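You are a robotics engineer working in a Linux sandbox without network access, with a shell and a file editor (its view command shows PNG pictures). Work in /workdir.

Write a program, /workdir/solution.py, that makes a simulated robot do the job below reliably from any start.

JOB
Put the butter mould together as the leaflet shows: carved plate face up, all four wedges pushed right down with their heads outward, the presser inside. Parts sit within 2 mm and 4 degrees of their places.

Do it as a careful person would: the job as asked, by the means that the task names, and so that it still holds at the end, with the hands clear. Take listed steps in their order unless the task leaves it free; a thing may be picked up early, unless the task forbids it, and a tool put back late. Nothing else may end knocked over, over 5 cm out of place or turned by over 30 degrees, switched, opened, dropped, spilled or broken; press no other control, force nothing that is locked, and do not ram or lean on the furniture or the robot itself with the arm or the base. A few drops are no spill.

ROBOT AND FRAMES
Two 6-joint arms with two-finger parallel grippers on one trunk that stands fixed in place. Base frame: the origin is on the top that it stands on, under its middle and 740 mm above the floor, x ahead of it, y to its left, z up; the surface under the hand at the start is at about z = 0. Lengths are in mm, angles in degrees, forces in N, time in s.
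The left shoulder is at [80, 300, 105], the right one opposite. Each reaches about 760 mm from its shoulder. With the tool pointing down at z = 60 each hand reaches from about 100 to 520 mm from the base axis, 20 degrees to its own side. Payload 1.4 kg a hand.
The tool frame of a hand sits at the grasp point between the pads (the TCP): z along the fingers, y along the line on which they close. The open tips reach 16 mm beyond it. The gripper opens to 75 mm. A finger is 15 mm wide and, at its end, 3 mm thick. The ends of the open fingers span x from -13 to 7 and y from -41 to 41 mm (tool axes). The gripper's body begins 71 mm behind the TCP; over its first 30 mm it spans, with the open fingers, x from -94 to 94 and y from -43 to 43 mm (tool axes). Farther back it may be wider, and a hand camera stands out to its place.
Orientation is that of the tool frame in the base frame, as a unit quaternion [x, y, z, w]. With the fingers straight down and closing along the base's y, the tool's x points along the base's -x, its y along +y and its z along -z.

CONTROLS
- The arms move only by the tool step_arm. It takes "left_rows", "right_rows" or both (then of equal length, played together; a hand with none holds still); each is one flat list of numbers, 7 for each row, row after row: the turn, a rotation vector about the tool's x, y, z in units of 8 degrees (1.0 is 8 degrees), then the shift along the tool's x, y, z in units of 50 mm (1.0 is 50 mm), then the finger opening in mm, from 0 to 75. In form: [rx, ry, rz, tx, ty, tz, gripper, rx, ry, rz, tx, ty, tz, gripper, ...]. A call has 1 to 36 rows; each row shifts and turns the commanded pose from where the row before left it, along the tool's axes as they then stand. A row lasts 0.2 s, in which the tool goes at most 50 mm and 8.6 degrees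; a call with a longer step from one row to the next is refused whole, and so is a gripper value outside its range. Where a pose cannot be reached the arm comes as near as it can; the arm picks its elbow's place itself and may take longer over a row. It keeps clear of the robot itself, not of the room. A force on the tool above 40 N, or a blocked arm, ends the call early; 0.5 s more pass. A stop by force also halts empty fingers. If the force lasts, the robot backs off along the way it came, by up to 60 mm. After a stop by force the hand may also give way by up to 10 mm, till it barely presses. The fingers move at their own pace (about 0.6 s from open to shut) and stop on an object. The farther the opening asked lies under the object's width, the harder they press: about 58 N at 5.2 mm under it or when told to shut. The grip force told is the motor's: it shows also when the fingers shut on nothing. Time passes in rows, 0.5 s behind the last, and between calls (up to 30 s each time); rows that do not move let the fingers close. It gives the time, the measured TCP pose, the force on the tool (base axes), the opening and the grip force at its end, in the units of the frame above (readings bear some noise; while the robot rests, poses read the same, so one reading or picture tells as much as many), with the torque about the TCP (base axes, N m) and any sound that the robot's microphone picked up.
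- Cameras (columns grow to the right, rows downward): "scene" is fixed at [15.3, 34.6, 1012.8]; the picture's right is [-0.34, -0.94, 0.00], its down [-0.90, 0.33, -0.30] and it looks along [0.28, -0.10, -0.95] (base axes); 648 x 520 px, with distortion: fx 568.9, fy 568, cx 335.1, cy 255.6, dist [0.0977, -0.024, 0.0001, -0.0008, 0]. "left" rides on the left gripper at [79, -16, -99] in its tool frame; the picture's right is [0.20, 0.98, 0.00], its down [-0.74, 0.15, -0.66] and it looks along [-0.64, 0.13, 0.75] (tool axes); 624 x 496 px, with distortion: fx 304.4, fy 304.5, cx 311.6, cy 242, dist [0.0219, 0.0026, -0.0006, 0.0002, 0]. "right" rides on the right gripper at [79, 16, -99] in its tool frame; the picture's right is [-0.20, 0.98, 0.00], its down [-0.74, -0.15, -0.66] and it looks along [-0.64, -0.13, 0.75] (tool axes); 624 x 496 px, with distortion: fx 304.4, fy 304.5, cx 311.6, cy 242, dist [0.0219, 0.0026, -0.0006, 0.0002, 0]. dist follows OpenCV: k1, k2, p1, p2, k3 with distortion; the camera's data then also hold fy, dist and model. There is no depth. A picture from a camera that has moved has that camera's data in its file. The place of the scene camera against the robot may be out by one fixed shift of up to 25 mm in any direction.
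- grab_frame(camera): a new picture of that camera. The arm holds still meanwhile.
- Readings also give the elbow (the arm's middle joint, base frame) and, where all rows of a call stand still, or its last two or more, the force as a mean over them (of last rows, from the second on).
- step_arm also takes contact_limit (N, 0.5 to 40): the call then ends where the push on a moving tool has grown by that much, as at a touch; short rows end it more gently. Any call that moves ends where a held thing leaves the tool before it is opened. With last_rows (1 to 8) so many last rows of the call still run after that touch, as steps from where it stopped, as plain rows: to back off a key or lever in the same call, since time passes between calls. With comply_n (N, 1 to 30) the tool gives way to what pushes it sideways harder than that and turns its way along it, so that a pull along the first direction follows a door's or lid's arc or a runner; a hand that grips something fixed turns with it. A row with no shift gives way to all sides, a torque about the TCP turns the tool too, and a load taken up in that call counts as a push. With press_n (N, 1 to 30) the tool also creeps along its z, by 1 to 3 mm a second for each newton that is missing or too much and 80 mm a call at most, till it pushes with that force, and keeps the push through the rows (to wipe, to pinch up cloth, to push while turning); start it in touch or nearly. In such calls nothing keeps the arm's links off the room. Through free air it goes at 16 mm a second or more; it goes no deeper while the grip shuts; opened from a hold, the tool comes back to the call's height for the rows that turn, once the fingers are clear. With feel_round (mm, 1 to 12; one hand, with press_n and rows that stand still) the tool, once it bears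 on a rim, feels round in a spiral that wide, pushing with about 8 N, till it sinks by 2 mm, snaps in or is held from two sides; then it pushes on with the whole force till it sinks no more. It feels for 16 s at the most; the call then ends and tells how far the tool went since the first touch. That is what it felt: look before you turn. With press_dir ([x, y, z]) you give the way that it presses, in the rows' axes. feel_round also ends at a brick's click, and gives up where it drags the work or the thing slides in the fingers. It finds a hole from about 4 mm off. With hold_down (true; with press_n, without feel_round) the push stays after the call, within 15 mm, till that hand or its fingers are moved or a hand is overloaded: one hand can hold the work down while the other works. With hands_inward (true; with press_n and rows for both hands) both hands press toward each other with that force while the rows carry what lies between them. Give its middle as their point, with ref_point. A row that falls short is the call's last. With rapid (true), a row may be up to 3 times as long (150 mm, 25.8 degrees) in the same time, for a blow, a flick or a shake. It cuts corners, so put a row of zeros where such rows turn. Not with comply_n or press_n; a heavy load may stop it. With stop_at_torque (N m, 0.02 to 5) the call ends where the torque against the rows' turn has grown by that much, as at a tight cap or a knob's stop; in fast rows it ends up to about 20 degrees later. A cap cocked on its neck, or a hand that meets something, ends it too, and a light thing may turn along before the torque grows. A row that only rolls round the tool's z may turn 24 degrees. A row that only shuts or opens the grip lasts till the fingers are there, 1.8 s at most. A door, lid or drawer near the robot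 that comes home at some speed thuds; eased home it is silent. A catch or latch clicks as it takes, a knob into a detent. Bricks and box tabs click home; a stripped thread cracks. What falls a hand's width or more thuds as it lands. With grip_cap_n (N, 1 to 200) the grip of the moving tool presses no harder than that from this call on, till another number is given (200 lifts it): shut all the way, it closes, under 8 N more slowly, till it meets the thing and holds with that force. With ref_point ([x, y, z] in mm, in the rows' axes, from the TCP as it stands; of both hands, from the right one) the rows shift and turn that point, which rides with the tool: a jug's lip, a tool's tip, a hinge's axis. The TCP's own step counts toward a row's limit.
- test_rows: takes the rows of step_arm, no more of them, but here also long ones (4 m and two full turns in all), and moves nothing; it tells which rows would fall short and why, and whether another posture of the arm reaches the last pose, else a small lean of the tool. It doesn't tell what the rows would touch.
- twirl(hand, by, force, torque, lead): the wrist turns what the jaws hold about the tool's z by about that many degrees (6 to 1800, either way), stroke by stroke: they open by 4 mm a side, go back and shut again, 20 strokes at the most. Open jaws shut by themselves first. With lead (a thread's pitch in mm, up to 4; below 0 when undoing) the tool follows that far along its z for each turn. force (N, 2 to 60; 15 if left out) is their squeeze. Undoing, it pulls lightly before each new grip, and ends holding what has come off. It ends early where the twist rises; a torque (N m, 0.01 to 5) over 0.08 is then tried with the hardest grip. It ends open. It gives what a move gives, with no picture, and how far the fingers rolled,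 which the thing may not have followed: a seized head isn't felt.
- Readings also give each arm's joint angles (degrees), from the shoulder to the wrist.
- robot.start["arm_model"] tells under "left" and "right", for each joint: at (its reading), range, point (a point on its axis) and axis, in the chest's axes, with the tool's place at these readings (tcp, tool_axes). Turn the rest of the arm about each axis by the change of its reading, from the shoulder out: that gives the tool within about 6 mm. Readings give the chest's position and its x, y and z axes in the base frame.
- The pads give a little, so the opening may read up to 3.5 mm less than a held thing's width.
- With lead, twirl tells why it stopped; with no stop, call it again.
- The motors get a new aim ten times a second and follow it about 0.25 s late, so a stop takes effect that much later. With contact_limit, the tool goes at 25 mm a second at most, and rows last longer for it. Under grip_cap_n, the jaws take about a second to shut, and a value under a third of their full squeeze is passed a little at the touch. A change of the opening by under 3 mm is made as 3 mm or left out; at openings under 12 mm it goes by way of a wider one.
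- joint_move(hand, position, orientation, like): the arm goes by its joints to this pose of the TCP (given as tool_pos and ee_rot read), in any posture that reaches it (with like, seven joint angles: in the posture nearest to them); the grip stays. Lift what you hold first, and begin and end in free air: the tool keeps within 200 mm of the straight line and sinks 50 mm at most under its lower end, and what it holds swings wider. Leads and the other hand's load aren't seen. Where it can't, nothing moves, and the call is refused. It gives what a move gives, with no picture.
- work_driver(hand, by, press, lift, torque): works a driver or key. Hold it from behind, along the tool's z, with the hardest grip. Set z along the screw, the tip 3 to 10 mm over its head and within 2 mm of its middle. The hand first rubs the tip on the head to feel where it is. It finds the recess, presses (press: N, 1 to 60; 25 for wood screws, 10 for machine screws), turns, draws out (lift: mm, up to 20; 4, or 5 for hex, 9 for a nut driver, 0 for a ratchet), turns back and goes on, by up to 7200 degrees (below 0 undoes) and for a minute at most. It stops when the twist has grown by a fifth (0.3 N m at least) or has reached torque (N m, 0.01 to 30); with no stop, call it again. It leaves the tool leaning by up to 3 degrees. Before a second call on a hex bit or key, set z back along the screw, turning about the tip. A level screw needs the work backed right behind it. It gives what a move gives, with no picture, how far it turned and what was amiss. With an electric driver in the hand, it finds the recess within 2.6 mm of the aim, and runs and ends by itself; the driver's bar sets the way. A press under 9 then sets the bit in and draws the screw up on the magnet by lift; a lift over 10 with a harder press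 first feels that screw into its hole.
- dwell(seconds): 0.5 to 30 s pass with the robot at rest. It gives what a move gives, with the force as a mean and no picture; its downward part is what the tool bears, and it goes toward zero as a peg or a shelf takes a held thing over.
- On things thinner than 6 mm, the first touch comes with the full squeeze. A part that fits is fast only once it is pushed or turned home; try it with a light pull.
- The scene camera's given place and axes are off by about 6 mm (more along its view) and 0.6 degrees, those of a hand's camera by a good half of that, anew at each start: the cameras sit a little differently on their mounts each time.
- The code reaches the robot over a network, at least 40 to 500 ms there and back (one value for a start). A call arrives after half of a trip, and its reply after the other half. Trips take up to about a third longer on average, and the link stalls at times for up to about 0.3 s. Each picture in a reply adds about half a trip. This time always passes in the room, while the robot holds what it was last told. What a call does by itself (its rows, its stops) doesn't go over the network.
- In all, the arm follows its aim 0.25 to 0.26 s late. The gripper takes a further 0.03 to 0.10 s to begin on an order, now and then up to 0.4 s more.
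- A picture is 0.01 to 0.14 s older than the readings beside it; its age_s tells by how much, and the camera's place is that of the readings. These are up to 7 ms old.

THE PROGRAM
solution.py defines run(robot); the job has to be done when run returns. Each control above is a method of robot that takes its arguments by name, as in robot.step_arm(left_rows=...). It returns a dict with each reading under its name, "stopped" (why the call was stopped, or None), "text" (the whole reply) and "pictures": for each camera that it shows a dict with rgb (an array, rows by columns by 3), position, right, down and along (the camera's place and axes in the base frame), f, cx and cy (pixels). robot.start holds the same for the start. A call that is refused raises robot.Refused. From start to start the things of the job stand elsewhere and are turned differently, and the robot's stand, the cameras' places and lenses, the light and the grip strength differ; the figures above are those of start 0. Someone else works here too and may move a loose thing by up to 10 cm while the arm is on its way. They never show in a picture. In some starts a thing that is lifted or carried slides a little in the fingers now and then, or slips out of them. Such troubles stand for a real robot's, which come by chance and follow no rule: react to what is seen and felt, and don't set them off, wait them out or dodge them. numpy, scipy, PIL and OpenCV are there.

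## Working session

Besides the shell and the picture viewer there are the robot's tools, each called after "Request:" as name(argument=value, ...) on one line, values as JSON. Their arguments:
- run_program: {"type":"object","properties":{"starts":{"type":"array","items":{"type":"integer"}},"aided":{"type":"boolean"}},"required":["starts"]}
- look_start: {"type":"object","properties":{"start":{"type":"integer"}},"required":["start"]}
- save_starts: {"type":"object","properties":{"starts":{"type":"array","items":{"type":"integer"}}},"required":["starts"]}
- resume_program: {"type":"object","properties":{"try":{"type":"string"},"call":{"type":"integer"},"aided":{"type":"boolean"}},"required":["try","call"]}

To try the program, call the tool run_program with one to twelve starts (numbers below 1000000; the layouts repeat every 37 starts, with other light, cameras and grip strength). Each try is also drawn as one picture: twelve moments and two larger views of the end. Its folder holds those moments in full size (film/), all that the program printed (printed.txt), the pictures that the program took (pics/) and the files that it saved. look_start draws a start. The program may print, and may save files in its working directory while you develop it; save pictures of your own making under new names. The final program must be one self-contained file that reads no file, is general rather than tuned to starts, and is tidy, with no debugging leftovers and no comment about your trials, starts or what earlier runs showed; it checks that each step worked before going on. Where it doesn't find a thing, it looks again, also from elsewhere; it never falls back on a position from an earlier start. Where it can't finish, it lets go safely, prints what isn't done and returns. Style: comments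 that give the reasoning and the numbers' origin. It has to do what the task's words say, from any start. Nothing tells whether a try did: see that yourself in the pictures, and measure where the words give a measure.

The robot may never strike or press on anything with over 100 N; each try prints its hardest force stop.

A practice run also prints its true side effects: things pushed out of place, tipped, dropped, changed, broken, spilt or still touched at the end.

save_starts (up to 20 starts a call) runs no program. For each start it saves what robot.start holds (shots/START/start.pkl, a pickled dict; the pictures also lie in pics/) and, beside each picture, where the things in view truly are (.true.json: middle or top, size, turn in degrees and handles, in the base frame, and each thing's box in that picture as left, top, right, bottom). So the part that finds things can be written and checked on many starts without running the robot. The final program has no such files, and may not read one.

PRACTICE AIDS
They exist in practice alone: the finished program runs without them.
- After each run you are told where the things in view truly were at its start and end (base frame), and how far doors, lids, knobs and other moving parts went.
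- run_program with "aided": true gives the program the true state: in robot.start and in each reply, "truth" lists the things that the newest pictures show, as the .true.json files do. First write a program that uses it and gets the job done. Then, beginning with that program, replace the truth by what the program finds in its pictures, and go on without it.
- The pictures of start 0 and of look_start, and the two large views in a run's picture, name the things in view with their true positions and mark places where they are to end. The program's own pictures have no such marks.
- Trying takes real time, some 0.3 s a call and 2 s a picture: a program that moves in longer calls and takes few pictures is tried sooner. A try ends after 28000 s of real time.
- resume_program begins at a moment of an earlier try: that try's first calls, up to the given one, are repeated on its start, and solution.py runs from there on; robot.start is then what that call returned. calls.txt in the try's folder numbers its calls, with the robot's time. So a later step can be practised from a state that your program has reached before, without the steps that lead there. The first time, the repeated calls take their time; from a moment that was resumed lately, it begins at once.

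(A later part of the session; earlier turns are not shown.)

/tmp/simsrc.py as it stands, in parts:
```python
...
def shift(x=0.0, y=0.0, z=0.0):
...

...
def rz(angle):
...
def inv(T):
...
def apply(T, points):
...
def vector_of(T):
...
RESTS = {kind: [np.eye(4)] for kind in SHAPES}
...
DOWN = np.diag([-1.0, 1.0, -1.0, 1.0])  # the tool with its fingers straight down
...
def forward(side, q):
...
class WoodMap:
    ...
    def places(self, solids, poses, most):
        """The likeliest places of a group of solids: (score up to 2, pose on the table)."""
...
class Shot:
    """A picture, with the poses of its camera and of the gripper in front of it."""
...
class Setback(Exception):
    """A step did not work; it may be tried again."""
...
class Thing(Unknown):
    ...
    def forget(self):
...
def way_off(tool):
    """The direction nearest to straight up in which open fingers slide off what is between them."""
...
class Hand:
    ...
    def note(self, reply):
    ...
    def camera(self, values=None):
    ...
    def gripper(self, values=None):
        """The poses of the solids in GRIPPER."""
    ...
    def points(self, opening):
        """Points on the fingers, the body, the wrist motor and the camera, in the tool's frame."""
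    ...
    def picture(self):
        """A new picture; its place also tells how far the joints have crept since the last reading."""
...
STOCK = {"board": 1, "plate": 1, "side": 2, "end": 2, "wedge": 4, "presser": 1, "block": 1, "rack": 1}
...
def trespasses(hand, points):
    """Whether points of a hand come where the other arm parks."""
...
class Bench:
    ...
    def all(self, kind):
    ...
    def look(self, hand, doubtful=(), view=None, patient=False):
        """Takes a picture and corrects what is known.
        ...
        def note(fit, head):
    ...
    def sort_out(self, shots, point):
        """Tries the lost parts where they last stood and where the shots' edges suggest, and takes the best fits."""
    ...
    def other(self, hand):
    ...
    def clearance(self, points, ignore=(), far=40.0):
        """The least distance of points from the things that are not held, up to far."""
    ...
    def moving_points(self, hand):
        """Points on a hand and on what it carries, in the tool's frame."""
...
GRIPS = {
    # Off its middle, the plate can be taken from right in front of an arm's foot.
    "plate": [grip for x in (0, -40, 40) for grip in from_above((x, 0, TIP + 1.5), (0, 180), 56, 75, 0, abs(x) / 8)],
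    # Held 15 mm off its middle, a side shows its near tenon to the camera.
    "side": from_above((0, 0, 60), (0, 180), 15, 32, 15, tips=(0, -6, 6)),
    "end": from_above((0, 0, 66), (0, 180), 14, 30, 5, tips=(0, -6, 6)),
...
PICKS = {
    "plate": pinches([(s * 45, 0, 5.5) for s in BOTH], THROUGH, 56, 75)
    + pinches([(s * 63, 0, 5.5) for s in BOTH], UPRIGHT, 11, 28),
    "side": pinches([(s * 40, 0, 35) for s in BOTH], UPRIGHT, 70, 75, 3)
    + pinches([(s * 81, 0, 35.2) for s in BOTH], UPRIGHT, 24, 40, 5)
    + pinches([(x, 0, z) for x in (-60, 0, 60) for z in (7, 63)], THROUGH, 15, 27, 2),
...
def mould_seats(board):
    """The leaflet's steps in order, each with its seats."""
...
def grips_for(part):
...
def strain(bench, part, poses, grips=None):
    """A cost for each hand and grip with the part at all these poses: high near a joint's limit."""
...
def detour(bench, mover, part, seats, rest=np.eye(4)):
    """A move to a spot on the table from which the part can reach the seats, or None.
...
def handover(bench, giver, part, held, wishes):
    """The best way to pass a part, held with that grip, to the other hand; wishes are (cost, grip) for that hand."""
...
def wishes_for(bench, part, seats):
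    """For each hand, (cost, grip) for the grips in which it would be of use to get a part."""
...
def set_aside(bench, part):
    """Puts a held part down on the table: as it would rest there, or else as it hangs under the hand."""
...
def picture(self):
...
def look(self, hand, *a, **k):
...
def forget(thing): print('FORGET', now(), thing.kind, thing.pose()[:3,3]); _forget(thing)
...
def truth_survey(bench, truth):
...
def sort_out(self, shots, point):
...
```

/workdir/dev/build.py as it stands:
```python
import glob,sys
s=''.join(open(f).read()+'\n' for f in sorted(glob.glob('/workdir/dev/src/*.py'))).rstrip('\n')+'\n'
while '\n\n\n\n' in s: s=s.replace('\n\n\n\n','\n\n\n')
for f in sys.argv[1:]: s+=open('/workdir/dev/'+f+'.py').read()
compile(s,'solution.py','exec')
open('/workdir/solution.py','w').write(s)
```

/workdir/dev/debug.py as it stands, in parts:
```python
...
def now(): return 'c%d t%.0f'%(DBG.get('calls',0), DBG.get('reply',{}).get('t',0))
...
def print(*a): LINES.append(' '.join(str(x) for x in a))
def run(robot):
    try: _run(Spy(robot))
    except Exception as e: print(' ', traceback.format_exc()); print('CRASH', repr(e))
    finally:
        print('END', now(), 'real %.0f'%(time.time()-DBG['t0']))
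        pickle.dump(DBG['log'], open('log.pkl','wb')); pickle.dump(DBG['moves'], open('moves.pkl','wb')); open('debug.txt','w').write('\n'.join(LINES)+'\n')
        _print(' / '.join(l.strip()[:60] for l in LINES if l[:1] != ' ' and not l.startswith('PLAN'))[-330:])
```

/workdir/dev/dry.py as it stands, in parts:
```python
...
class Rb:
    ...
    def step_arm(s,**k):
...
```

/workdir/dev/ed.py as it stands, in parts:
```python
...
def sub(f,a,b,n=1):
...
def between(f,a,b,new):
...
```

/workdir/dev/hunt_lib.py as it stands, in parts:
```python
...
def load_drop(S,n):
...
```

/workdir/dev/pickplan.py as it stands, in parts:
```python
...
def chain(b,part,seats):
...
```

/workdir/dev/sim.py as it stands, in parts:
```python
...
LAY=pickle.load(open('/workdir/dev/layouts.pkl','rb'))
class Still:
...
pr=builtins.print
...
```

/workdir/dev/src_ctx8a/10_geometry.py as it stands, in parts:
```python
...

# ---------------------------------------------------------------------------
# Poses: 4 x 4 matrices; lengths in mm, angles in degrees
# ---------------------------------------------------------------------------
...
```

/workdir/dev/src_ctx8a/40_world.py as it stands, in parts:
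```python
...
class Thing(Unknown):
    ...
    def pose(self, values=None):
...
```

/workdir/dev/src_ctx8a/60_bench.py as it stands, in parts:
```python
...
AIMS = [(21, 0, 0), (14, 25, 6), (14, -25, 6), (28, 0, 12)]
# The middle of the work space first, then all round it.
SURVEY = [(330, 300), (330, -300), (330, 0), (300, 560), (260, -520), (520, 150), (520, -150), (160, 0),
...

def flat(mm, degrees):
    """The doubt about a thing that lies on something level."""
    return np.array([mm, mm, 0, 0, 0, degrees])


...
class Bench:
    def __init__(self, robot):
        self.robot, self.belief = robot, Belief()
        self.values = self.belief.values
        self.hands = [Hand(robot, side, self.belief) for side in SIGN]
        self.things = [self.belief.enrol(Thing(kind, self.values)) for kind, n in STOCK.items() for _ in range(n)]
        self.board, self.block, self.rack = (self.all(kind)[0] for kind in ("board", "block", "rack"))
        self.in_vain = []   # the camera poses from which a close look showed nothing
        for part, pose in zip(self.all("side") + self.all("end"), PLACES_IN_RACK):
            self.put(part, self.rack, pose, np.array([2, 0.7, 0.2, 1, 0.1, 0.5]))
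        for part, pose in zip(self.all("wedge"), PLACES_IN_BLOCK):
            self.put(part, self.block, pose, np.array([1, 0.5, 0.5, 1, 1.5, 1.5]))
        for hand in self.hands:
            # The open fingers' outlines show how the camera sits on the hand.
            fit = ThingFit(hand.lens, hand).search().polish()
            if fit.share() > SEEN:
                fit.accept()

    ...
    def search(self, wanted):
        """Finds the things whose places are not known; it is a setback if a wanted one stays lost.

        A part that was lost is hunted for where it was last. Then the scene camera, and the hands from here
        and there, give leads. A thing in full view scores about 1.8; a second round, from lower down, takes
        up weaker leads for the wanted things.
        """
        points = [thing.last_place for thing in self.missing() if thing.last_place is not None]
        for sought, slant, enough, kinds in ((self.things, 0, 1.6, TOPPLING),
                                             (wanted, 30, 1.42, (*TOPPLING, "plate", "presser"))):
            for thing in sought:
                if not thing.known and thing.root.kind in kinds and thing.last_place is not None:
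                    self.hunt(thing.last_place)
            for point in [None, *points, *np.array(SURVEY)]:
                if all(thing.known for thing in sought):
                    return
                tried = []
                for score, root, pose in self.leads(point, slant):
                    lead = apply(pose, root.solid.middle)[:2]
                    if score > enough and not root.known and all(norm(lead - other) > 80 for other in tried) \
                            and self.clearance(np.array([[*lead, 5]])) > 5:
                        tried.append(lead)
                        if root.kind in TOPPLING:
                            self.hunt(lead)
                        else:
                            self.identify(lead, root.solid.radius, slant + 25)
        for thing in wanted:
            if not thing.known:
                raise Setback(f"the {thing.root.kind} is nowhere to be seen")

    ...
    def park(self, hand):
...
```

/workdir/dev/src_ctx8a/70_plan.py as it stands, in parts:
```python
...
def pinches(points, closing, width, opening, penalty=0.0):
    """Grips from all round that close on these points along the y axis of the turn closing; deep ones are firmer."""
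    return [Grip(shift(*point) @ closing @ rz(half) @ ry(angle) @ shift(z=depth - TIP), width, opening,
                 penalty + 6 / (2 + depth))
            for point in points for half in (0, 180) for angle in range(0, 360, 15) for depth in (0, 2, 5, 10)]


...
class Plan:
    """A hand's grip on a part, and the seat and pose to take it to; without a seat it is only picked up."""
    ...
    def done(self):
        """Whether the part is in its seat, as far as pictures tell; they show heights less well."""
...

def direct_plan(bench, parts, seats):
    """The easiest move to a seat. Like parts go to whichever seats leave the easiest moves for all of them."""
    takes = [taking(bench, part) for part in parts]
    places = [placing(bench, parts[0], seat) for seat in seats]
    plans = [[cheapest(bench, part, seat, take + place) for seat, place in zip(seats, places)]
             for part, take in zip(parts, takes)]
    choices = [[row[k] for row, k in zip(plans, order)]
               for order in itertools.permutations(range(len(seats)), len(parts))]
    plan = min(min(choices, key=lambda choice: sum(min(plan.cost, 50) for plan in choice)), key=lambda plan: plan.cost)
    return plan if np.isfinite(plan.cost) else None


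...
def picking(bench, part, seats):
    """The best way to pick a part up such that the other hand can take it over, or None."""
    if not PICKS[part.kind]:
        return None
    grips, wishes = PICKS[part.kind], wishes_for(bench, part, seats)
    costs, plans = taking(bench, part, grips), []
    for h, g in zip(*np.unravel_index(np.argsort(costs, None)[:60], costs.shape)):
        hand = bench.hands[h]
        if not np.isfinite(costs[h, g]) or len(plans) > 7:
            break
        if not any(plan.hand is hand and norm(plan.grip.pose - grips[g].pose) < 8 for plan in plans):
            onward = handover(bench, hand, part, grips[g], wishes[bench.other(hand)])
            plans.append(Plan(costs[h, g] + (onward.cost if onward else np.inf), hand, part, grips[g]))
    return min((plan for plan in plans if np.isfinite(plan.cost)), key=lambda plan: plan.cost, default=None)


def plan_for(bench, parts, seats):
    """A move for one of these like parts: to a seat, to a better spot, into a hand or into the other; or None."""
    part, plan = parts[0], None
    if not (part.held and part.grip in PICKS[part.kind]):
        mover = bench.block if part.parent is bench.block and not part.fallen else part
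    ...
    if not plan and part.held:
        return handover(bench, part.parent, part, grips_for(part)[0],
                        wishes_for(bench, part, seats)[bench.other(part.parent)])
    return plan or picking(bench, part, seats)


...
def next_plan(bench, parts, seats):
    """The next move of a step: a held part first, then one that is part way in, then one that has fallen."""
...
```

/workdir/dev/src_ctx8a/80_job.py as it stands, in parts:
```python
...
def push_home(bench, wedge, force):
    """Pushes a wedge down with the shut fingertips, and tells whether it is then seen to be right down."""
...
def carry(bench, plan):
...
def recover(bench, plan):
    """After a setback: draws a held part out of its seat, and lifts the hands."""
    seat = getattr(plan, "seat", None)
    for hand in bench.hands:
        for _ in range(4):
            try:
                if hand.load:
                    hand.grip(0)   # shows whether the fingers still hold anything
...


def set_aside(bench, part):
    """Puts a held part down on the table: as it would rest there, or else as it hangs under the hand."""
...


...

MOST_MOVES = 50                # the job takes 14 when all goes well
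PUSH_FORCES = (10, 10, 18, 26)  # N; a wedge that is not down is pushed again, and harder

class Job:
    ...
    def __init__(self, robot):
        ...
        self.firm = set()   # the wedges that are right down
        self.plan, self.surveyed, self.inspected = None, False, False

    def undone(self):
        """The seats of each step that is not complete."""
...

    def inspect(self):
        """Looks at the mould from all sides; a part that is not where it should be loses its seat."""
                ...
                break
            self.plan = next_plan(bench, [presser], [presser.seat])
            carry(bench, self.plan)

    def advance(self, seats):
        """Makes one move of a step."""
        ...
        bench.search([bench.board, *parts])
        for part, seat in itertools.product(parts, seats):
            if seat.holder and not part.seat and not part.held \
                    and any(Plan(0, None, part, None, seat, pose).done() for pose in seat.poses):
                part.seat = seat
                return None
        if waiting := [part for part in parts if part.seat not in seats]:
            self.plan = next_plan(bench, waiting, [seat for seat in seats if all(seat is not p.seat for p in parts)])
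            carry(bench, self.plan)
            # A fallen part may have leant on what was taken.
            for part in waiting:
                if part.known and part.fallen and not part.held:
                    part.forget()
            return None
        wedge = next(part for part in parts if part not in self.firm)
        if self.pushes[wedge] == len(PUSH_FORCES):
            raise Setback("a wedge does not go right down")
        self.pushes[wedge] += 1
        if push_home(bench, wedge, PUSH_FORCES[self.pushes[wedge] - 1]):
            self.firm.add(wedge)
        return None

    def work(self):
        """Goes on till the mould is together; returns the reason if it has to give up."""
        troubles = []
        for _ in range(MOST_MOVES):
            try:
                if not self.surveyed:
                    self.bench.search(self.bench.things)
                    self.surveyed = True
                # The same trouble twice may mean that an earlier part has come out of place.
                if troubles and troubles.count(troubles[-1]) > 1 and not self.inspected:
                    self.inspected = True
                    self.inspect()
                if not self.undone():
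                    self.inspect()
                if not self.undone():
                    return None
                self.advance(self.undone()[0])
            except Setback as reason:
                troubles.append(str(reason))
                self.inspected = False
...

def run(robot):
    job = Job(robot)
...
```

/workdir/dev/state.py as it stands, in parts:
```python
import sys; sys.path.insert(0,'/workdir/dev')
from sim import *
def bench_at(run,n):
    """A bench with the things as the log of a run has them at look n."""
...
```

View /workdir/v/m.jpg

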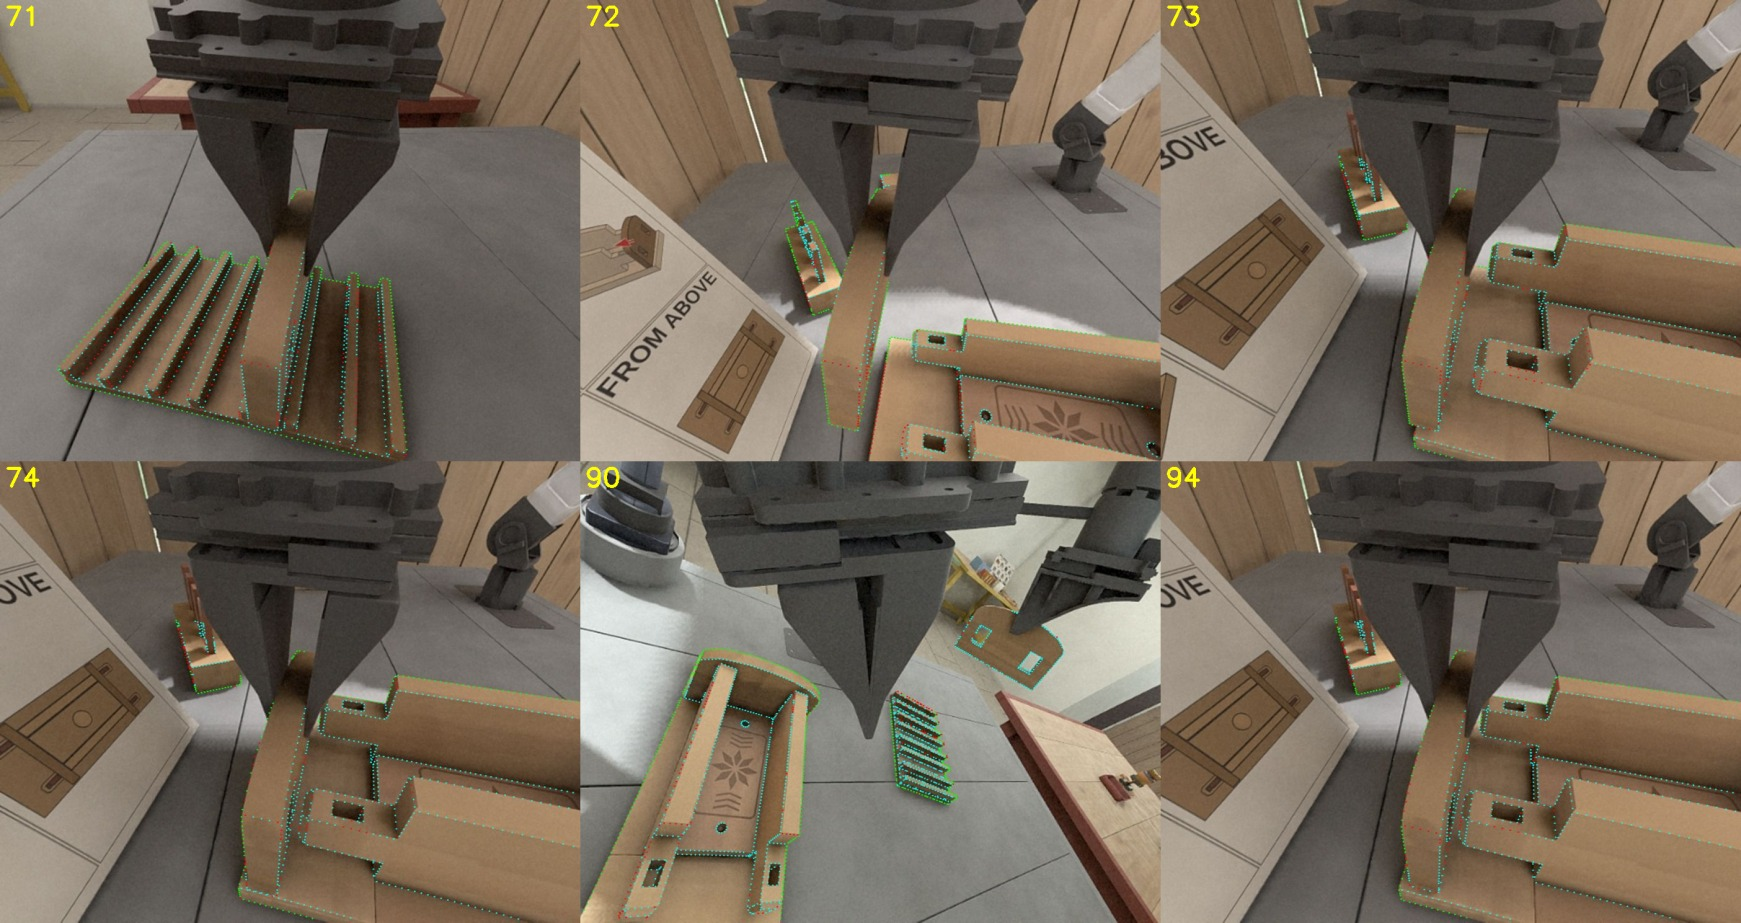

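```bash
cd /workdir; cat > /tmp/a2.py <<'E'
import sys; sys.path.insert(0,'/workdir/dev')
from state import *
import sim
log=pickle.load(open('/workdir/runs/022_start7/log.pkl','rb'))
n=[i for i,L in enumerate(log) if L['call']>214][0] if log[-1]['call']>214 else len(log)-1
b,hand,steps=bench_at('022_start7',n)
def report(b):
  for part in b.all('end')+b.all('side'):
    if not part.known or part.seat: continue
    pr(part.kind, part.parent and part.parent.kind, vector_of(part.pose()), part.fallen)
    for name,grips in (('GRIPS',[g.reach for g in GRIPS[part.kind]]),('PICKS',PICKS[part.kind])):
        c=strain(b,part,[part.pose()],grips); out=[]
        for h,g in zip(*np.nonzero(np.isfinite(c))):
            T=part.pose()@grips[g].pose; P=apply(T,b.hands[h].points(grips[g].opening)); P=np.vstack([P+k*way_off(T) for k in (0,8,18,30)])
            if abs(T[2,1])>0.85 or trespasses(b.hands[h],P): continue
            out.append((round(min(b.clearance(P,[],3.),P[:,2].min()+1.5),1),round(b.clearance(P,[t for t in b.things if t is not part],3.),1),h,grips[g].width,vector_of(grips[g].pose)[:3].round(),round(np.degrees(np.arccos(-T[2,2]))),round(T[2,1],2)))
        out.sort(key=lambda t:-t[0]); pr(' ',name,len(out))
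        for o in out[:5]: pr('     ',*o)
report(b)
from hunt_lib import *
D,b,r=load_drop(26,0); shots=[]; part=b.things[D['index']]; part.last_place=D['site']
for t in b.things:
    if t.parent: t.home=(t.parent,b.values[t])
for side,gap,pic,truth in D['pics']:
    h=b.hands[side=='right']; h.gap=gap; r.next=pic; v=h.picture(); b.look(h,view=v,patient=True); shots.append(Shot(v,h.camera(),h.gripper()))
b.sort_out(shots,D['site']); pr('== 26'); report(b)
E
python3 /tmp/a2.py 2>&1 | tail -70; cat dev/src/40_world.py | sed -n 60,115p
```

```text
      3.0 3.0 0 14 [-57.   0.  69.] 16 -0.19
      3.0 3.0 0 14 [-61.   0.  67.] 28 0.19
      3.0 3.0 0 14 [-15.   0.  73.] 72 -0.19
      3.0 3.0 0 14 [-14.   0.  77.] 57 -0.19
end rack [ 410.86  445.01   17.27   31.08  -43.19 -102.41] True
  GRIPS 67
      -6.0 3.0 0 14 [ 5. -0. 66.] 70 -0.72
      -6.1 3.0 0 14 [ 5. -0. 66.] 55 -0.72
      -6.1 3.0 0 14 [ 5. -0. 66.] 47 -0.72
      -6.2 3.0 0 14 [ 5. -0. 66.] 58 -0.72
      -6.3 3.0 0 14 [ 5. -0. 66.] 46 -0.72
  PICKS 353
      1.8 3.0 0 14 [61.  0. 21.] 53 0.72
      0.8 3.0 0 14 [60.  0. 19.] 53 0.72
      0.7 3.0 0 14 [57.  0. 22.] 48 0.72
      0.6 3.0 0 14 [57.  0. 21.] 48 0.72
      -0.2 -0.2 0 56.8 [ 0. 14. 38.] 14 0.0
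== 26
end rack [ 393.81  209.42    9.63   -6.2    10.19 -113.53] False
  GRIPS 76
      0.3 3.0 0 14 [ 5. -0. 66.] 14 0.17
      0.2 3.0 0 14 [ 5. -0. 66.] 11 0.17
      -0.5 3.0 0 14 [ 5. -0. 66.] 10 0.17
      -0.6 3.0 0 14 [-5.  0. 66.] 14 -0.17
      -1.0 3.0 0 14 [ 5. -0. 66.] 23 0.17
  PICKS 434
      3.0 3.0 0 14 [-53.   0.  69.] 10 -0.17
      3.0 3.0 0 14 [-53.   0.  67.] 10 -0.17
      3.0 3.0 0 14 [-53.   0.  64.] 10 -0.17
      3.0 3.0 0 14 [-53.   0.  59.] 10 -0.17
      3.0 3.0 0 14 [-49.   0.  69.] 18 -0.17
end None [341.63 169.95  17.37  -6.68  32.38 -95.58] True
  GRIPS 35
      -5.2 3.0 0 14 [-5. -7. 66.] 53 -0.33
      -5.5 3.0 0 14 [-5. -7. 66.] 48 -0.33
      -5.7 3.0 0 14 [-5. -7. 66.] 44 -0.33
      -5.9 3.0 0 14 [-5. -7. 66.] 40 -0.33
      -6.0 3.0 0 14 [-5. -7. 66.] 35 -0.33
  PICKS 401
      3.0 3.0 0 14 [39.  0. 61.] 50 -0.43
      3.0 3.0 0 14 [42.  0. 65.] 38 -0.43
      3.0 3.0 0 14 [43.  0. 63.] 38 -0.43
      3.0 3.0 0 14 [45.  0. 61.] 38 -0.43
      3.0 3.0 1 14 [57. -0. 67.] 39 0.43
side board [290.55   2.57  10.96   0.17   0.11  12.56] False
  GRIPS 135
      3.0 3.0 0 15 [-15.   0.  60.] 60 0.0
      3.0 3.0 0 15 [-15.   6.  60.] 60 -0.1
      3.0 3.0 0 15 [-15.  -6.  60.] 60 0.11
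      3.0 3.0 0 15 [-15.   0.  60.] 55 0.0
      3.0 3.0 0 15 [-15.   6.  60.] 55 -0.1
  PICKS 478
      3.0 3.0 0 15 [-70.   0.  68.] 60 0.0
      3.0 3.0 0 15 [-65.   0.  66.] 60 0.0
      3.0 3.0 0 15 [-71.   0.  74.] 45 0.0
      3.0 3.0 0 15 [-70.   0.  73.] 45 0.0
      3.0 3.0 0 15 [-68.   0.  71.] 45 0.0
side board [306.65 -68.82  11.05  -0.56   0.04  12.31] False
  GRIPS 127
      3.0 3.0 0 15 [-15.   0.  60.] 60 -0.01
      3.0 3.0 0 15 [-15.   6.  60.] 60 -0.11
      3.0 3.0 0 15 [-15.  -6.  60.] 60 0.09
      3.0 3.0 0 15 [-15.   0.  60.] 55 -0.01
      3.0 3.0 0 15 [-15.   6.  60.] 55 -0.11
  PICKS 461
      3.0 3.0 0 15 [-74.   0.  71.] 60 -0.01
      3.0 3.0 0 15 [-72.   0.  70.] 60 -0.01
      3.0 3.0 0 15 [-70.   0.  68.] 60 -0.01
      3.0 3.0 0 15 [-65.   0.  66.] 60 -0.01
      3.0 3.0 0 15 [-71.   0.  74.] 45 -0.01
            raise Setback(f"the {self.kind} is not where it was")
        return values[self] if self.parent is None else self.parent.pose(values) @ values[self]

    def forget(self):
        self.last_place = self.pose()[:2, 3]
        self.parent = self.seat = None
        del self.values[self]


class Belief:
    """The values of all unknowns, and their joint covariance."""

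    def __init__(self):
        self.values, self.slots, self.covariance = {}, {}, np.zeros((0, 0))

    def enrol(self, key):
        self.slots[key] = len(self.covariance) + np.arange(6)
        self.covariance = np.pad(self.covariance, (0, 6))
        return key

    def declare(self, key, value, spread):
        """Starts afresh with this value, give or take spread."""
        self.values[key] = value
        self.fade(key, 0.0, spread)

    def fade(self, key, keep, spread):
        """Keeps that share of the unknown's error and adds new doubt to it."""
        slot = self.slots[key]
        self.covariance[slot] *= keep
        self.covariance[:, slot] *= keep
        self.covariance[slot, slot] += np.square(spread)

    def loosen(self, key, spread):
        self.fade(key, 1.0, spread)

    def whiten(self, keys):
        """A matrix that turns independent unit errors in these keys into errors of all unknowns."""
        slots = np.concatenate([self.slots[key] for key in keys])
        variances, axes = np.linalg.eigh(self.covariance[np.ix_(slots, slots)])
        counts = variances > 1e-4
        return self.covariance[:, slots] @ (axes[:, counts] / np.sqrt(variances[counts]))

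    def tried(self, keys, delta):
        return {**self.values, **{key: key.moved(self.values[key], delta[self.slots[key]]) for key in keys}}

    def absorb(self, gain, x, information):
        self.values.update(self.tried(list(self.values), gain @ x))
        self.covariance -= gain @ (np.eye(len(x)) - np.linalg.inv(information)) @ gain.T

    def state(self):
        return dict(self.values), self.covariance.copy()

    def restore(self, state):
        self.values.clear()
        self.values.update(state[0])
        self.covariance = state[1].copy()
```

```bash
cd /workdir; cat dev/ed.py; cat > /tmp/e.py <<'E'
import sys; sys.path.insert(0,'/workdir/dev')
from ed import *
P='70_plan'
sub(P,"for angle in range(0, 360, 15) for depth in (0, 2, 5, 10)]","for angle in range(5, 360, 10) for depth in (0, 2, 5, 10)]")
sub(P,'''def direct_plan(bench, parts, seats):''','''def putting_down(bench, part, seats=()):
    """A move that puts a held part on the table: as it would rest there, or else as it hangs under the hand."""
    hanging = shift(z=-apply(DOWN, bench.moving_points(part.parent))[:, 2].min()) @ DOWN @ bench.values[part]
    for rest in [rest @ rz(half) for half in (0, 180) for rest in RESTS[part.kind]] + [hanging]:
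        if plan := detour(bench, part, part, seats, rest):
            return plan
    raise Setback(f"the {part.kind} can't be put down")


def direct_plan(bench, parts, seats):''')
sub(P,'''    """The best way to pick a part up such that the other hand can take it over, or None."""''',
'''    """The best way to pick a part up, if possible such that the other hand can take it over; or None."""''')
sub(P,'''(onward.cost if onward else np.inf), hand, part, grips[g]))
    return min((plan for plan in plans if np.isfinite(plan.cost)), key=lambda plan: plan.cost, default=None)''',
'''(onward.cost if onward else 100), hand, part, grips[g]))
    return min(plans, key=lambda plan: plan.cost, default=None)''')
sub(P,'''        return handover(bench, part.parent, part, grips_for(part)[0],
                        wishes_for(bench, part, seats)[bench.other(part.parent)])
''','''        wishes = wishes_for(bench, part, seats)[bench.other(part.parent)]
        return handover(bench, part.parent, part, grips_for(part)[0], wishes) or putting_down(bench, part, seats)
''')
J='80_job'
between(J,'def set_aside(bench, part):','# ---------------------------------------------------------------------------\n# The job','')
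E
python3 /tmp/e.py; grep -n "set_aside" dev/src/* dev/*.py | grep -v fallback
```

```text
def P(f): return f if f.startswith('/') else '/workdir/dev/'+f if f.startswith('src/') or f=='debug.py' else '/workdir/dev/src/'+f
def sub(f,a,b,n=1):
    f=P(f); s=open(f).read()
    if a not in s: print('NOT FOUND',f,a[:70]); return
    open(f,'w').write(s.replace(a,b,n))
def between(f,a,b,new):
    f=P(f); s=open(f).read()
    if a not in s or (b and b not in s[s.index(a):]): print('NOT FOUND',f,a[:60],'...',b); open('/tmp/unapplied.txt','a').write(new); return
    i=s.index(a); j=s.index(b,i) if b else len(s); open(f,'w').write(s[:i]+new+s[j:])
dev/src/80_job.py:288:def set_aside(bench, part):
dev/src/80_job.py:343:                return set_aside(bench, hand.load)
dev/src/80_job.py:397:                        set_aside(self.bench, hand.load)Traceback (most recent call last):
  File "/tmp/e.py", line 4, in <module>
    sub(P,"for angle in range(0, 360, 15) for depth in (0, 2, 5, 10)]","for angle in range(5, 360, 10) for depth in (0, 2, 5, 10)]")
    ~~~^^^^^^^^^^^^^^^^^^^^^^^^^^^^^^^^^^^^^^^^^^^^^^^^^^^^^^^^^^^^^^^^^^^^^^^^^^^^^^^^^^^^^^^^^^^^^^^^^^^^^^^^^^^^^^^^^^^^^^^^^^^^^
  File "/workdir/dev/ed.py", line 3, in sub
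    f=P(f); s=open(f).read()
              ~~~~^^^
FileNotFoundError: [Errno 2] No such file or directory: '/workdir/dev/src/70_plan'
```

```bash
cd /workdir; sed -i "s/P='70_plan'/F='70_plan.py'/; s/sub(P,/sub(F,/; s/J='80_job'/J='80_job.py'/" /tmp/e.py; cat >> /tmp/e.py <<'E'
between(J,'MOST_MOVES = 50','PUSH_FORCES','MOST_MOVES = 70                 # the job takes 14 when all goes well\n')
sub(J,'self.plan, self.surveyed, self.inspected = None, False, False','self.plan, self.surveyed = None, False')
sub(J,'''            self.plan = next_plan(bench, [presser], [presser.seat])
            carry(bench, self.plan)
''','''            self.carry_out(next_plan(bench, [presser], [presser.seat]))
''')
sub(J,'''    def undone(self):''','''    def carry_out(self, plan):
        self.plan = plan
        carry(self.bench, plan)

    def empty_hands(self, keep=()):
        for hand in self.bench.hands:
            if hand.load and hand.load not in keep:
                self.carry_out(putting_down(self.bench, hand.load))

    def undone(self):''')
sub(J,'''        for hand in bench.hands:
            if hand.load and all(hand.load is not part.root for part in parts):
                return set_aside(bench, hand.load)
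''','''        self.empty_hands([part.root for part in parts])
''')
between(J,'''        for part, seat in itertools.product(parts, seats):
            if seat.holder and not part.seat''','''def run(robot):''','''        for part, seat in itertools.product(parts, seats):
            if seat.holder and not part.seat and not part.held \\
                    and any(Plan(0, None, part, None, seat, pose).done() for pose in seat.poses):
                part.seat = seat
                return
        if waiting := [part for part in parts if part.seat not in seats]:
            self.carry_out(next_plan(bench, waiting, [seat for seat in seats if all(seat is not p.seat for p in parts)]))
            # A fallen part may have leant on what was taken.
            for part in waiting:
                if part.known and part.fallen and not part.held:
                    part.forget()
            return
        wedge = next(part for part in parts if part not in self.firm)
        if self.pushes[wedge] == len(PUSH_FORCES):
            raise Setback("a wedge does not go right down")
        self.pushes[wedge] += 1
        if push_home(bench, wedge, PUSH_FORCES[self.pushes[wedge] - 1]):
            self.firm.add(wedge)

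    def work(self):
        """Goes on till the mould is together; returns the reason if it has to give up."""
        trouble, troubles, remedies = "a part does not stay in its place", [], []
        for _ in range(MOST_MOVES):
            try:
                if not self.surveyed:
                    self.bench.search(self.bench.things)
                    self.surveyed = True
                while remedies:
                    remedies.pop(0)()
                if not self.undone():
                    self.inspect()
                if not self.undone():
                    return None
                self.advance(self.undone()[0])
            except (Setback, np.linalg.LinAlgError) as reason:
                recover(self.bench, self.plan)
                trouble = str(reason)
                troubles.append((trouble, sum(thing.seat is not None for thing in self.bench.things)))
                if (repeats := troubles.count(troubles[-1])) > MOST_REPEATS:
                    break
                # The same trouble at the same stage may mean that an earlier part is out of place, or the grip bad.
                remedies = [self.inspect, self.empty_hands][:repeats - 1]
        return trouble

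    def withdraw(self):
        """Puts down whatever is still held, and parks both arms."""
        for hand in self.bench.hands:
            for _ in range(3):
                try:
                    if hand.load:
                        self.carry_out(putting_down(self.bench, hand.load))
                    self.bench.park(hand)
                    break
                except Setback:
                    recover(self.bench, None)


''')
sub(J,'PUSH_FORCES =','MOST_REPEATS = 5\nPUSH_FORCES =')
B='60_bench.py'
between(B,'# The middle of the work space first','def flat(','''# First what the parked arms hide from the scene camera, then the middle of the work space, then all round it.
SURVEY = [(280, 400), (280, -400), (330, 0), (420, 250), (420, -250), (280, 600), (260, -560), (540, 0), (160, 0),
          (500, 450), (480, -450), (720, 0)]


''')
sub(B,'''        self.in_vain = []   # the camera poses from which a close look showed nothing
''','''        self.in_vain = []   # the camera poses from which a close look showed nothing
        self.random = np.random.default_rng(0)
''')
sub(B,'''            for point in [None, *points, *np.array(SURVEY)]:''','''            # No two rounds look from the same places.
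            for point in [None, *points, *SURVEY + self.random.uniform(-30, 30, 2)]:''')
E
python3 /tmp/e.py; python3 dev/build.py debug; python3 dev/dry.py 3 | tail -3; python3 /tmp/a.py | tail -4; python3 dev/pickplan.py drops "[(26,0)]"
```

```text
INSPECTED c232 t359 [ 0.  0. 27.] / END c233 t363 real 10
t 363.19999999998794
('rack', array([359.88, 470.05,  12.05, -12.  ,  -3.69,  70.3 ]), np.False_)
('rack', array([ 410.86,  445.01,   17.27,   31.08,  -43.19, -102.41]), np.True_)
PICK l w14 lean42 c103 7s | TABLE end l w14 lean45 c0 2s | SEAT l w14 lean4 c1 1s
SEAT l w14 lean4 c1 0s
26 0 end ['LAID c0 t0 end None [356. 159.  51.] tilt 29', 'LAID c0 t0 end rack [400. 207.  47.] tilt 10'] 
     PICK l w14 lean45 c105 3s | TABLE end l w14 lean54 c1 2s | SEAT l w14 lean10 c1 1s
```

```bash
cd /workdir; cat > /tmp/l1.py <<'E'
import sys; sys.path.insert(0,'/workdir/dev')
from sim import *
from pickplan import chain, staged
L=list(LAY[1]); L.append(dict(name='drying rack',centre=[761,63,10],foot_top_z=[0,20],yaw=-86.))
b=Bench(Still(1)); truth_survey(b,L)
steps=mould_seats(b.board)
for seats in steps:
    for k in range(len(seats)):
        pr(seats[0].kind, chain(b,b.all(seats[0].kind)[0],seats),flush=True)
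pr([t for t in LAY[1] if 'leaflet' in t['name']])
E
python3 /tmp/l1.py
```

```text
plate SEAT l w56 lean10 c2 1s
side PICK l w15 lean65 c7 11s | HO>r w15 c3 leans 56/59 0s | SEAT r w15 lean25 c1 0s
side PICK l w15 lean65 c30 3s | HO>r w15 c6 leans 69/67 0s | SEAT r w15 lean40 c2 0s
end FAIL no hand can move the end 5s
end FAIL no hand can move the end 5s
wedge SEAT r w7 lean19 c2 1s
wedge SEAT r w7 lean35 c5 0s
wedge TABLE block r w44 lean0 c1 2s | SEAT l w20 lean14 c3 0s
wedge SEAT l w20 lean25 c4 0s
presser SEAT l w28 lean29 c4 1s
[{'name': 'butter mould leaflet', 'centre': [575.0, -252.0, 133.0], 'size': [420.0, 193.0, 265.0], 'yaw': -167.0, 'tilt': 0, 'foot_top_z': [0.0, 265.0], 'box': [345, -14, 642, 504]}]
```

```bash
cd /workdir; cat > dev/drop2.py <<'E'

# ===== drop experiment: the fingers open by 7 mm in the middle of several carries, then the job goes on =====
_play = Hand.play
DROP = dict(last=None, seen={})
def play(self, aims):
    if 'todo' not in DROP:
        truth = self.robot.start['truth']
        rng = np.random.default_rng(int(abs(sum(t['centre'][0]*7+t['centre'][1] for t in truth)) + self.robot.start['left_tool_pos'][0]*10))
        kinds = ['side', 'end', str(rng.choice(['wedge', 'plate', 'presser', 'block']))]
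        DROP['todo'] = {k: (int(rng.integers(STOCK[k])) + 1, int(rng.choice([1,2,2,3,3,4,5,6,8,11]))) for k in kinds}
    names = [sys._getframe(k).f_code.co_name for k in range(1, 6)]
    kind = self.load and self.load.kind
    if kind in DROP['todo'] and 'cross' in names and 'park' not in names and len(aims) > 14:
        if DROP['last'] is not self.load: DROP['seen'][kind] = DROP['seen'].get(kind, 0) + 1; DROP['last'] = self.load
        if DROP['seen'][kind] == DROP['todo'][kind][0]:
            row = DROP['todo'].pop(kind)[1]; rows = []
            for k, aim in enumerate(aims[:row+3]):
                step = vector_of(inv(forward(self.side, self.aim)) @ forward(self.side, aim))
                rows += [*step[3:] / 8, *step[:3] / 50, 0 if k < row else min(self.load_gap + 7, 75)]; self.aim = aim
            self.note(self.robot.step_arm(**{self.side + "_rows": [float(x) for x in rows]}))
            print('DROP', now(), self.load.kind, row, (self.pose(q=aims[row]) @ self.values[self.load])[:3,3])
            self.note(self.robot.step_arm(**{self.side + "_rows": [0.]*7}))
            self.opening = 0.0
            part, self.load = self.load, None; part.forget()
            part.last_place += (self.pose(q=aims[row]) - self.pose())[:2, 3]
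            raise Setback(f"the {part.kind} has slipped out of the fingers")
    _play(self, aims)
Hand.play = play
E
sed -i "s/\[-330:\])/[-140:])/" dev/debug.py; python3 dev/build.py debug drop2
```

```text
(no output)
```

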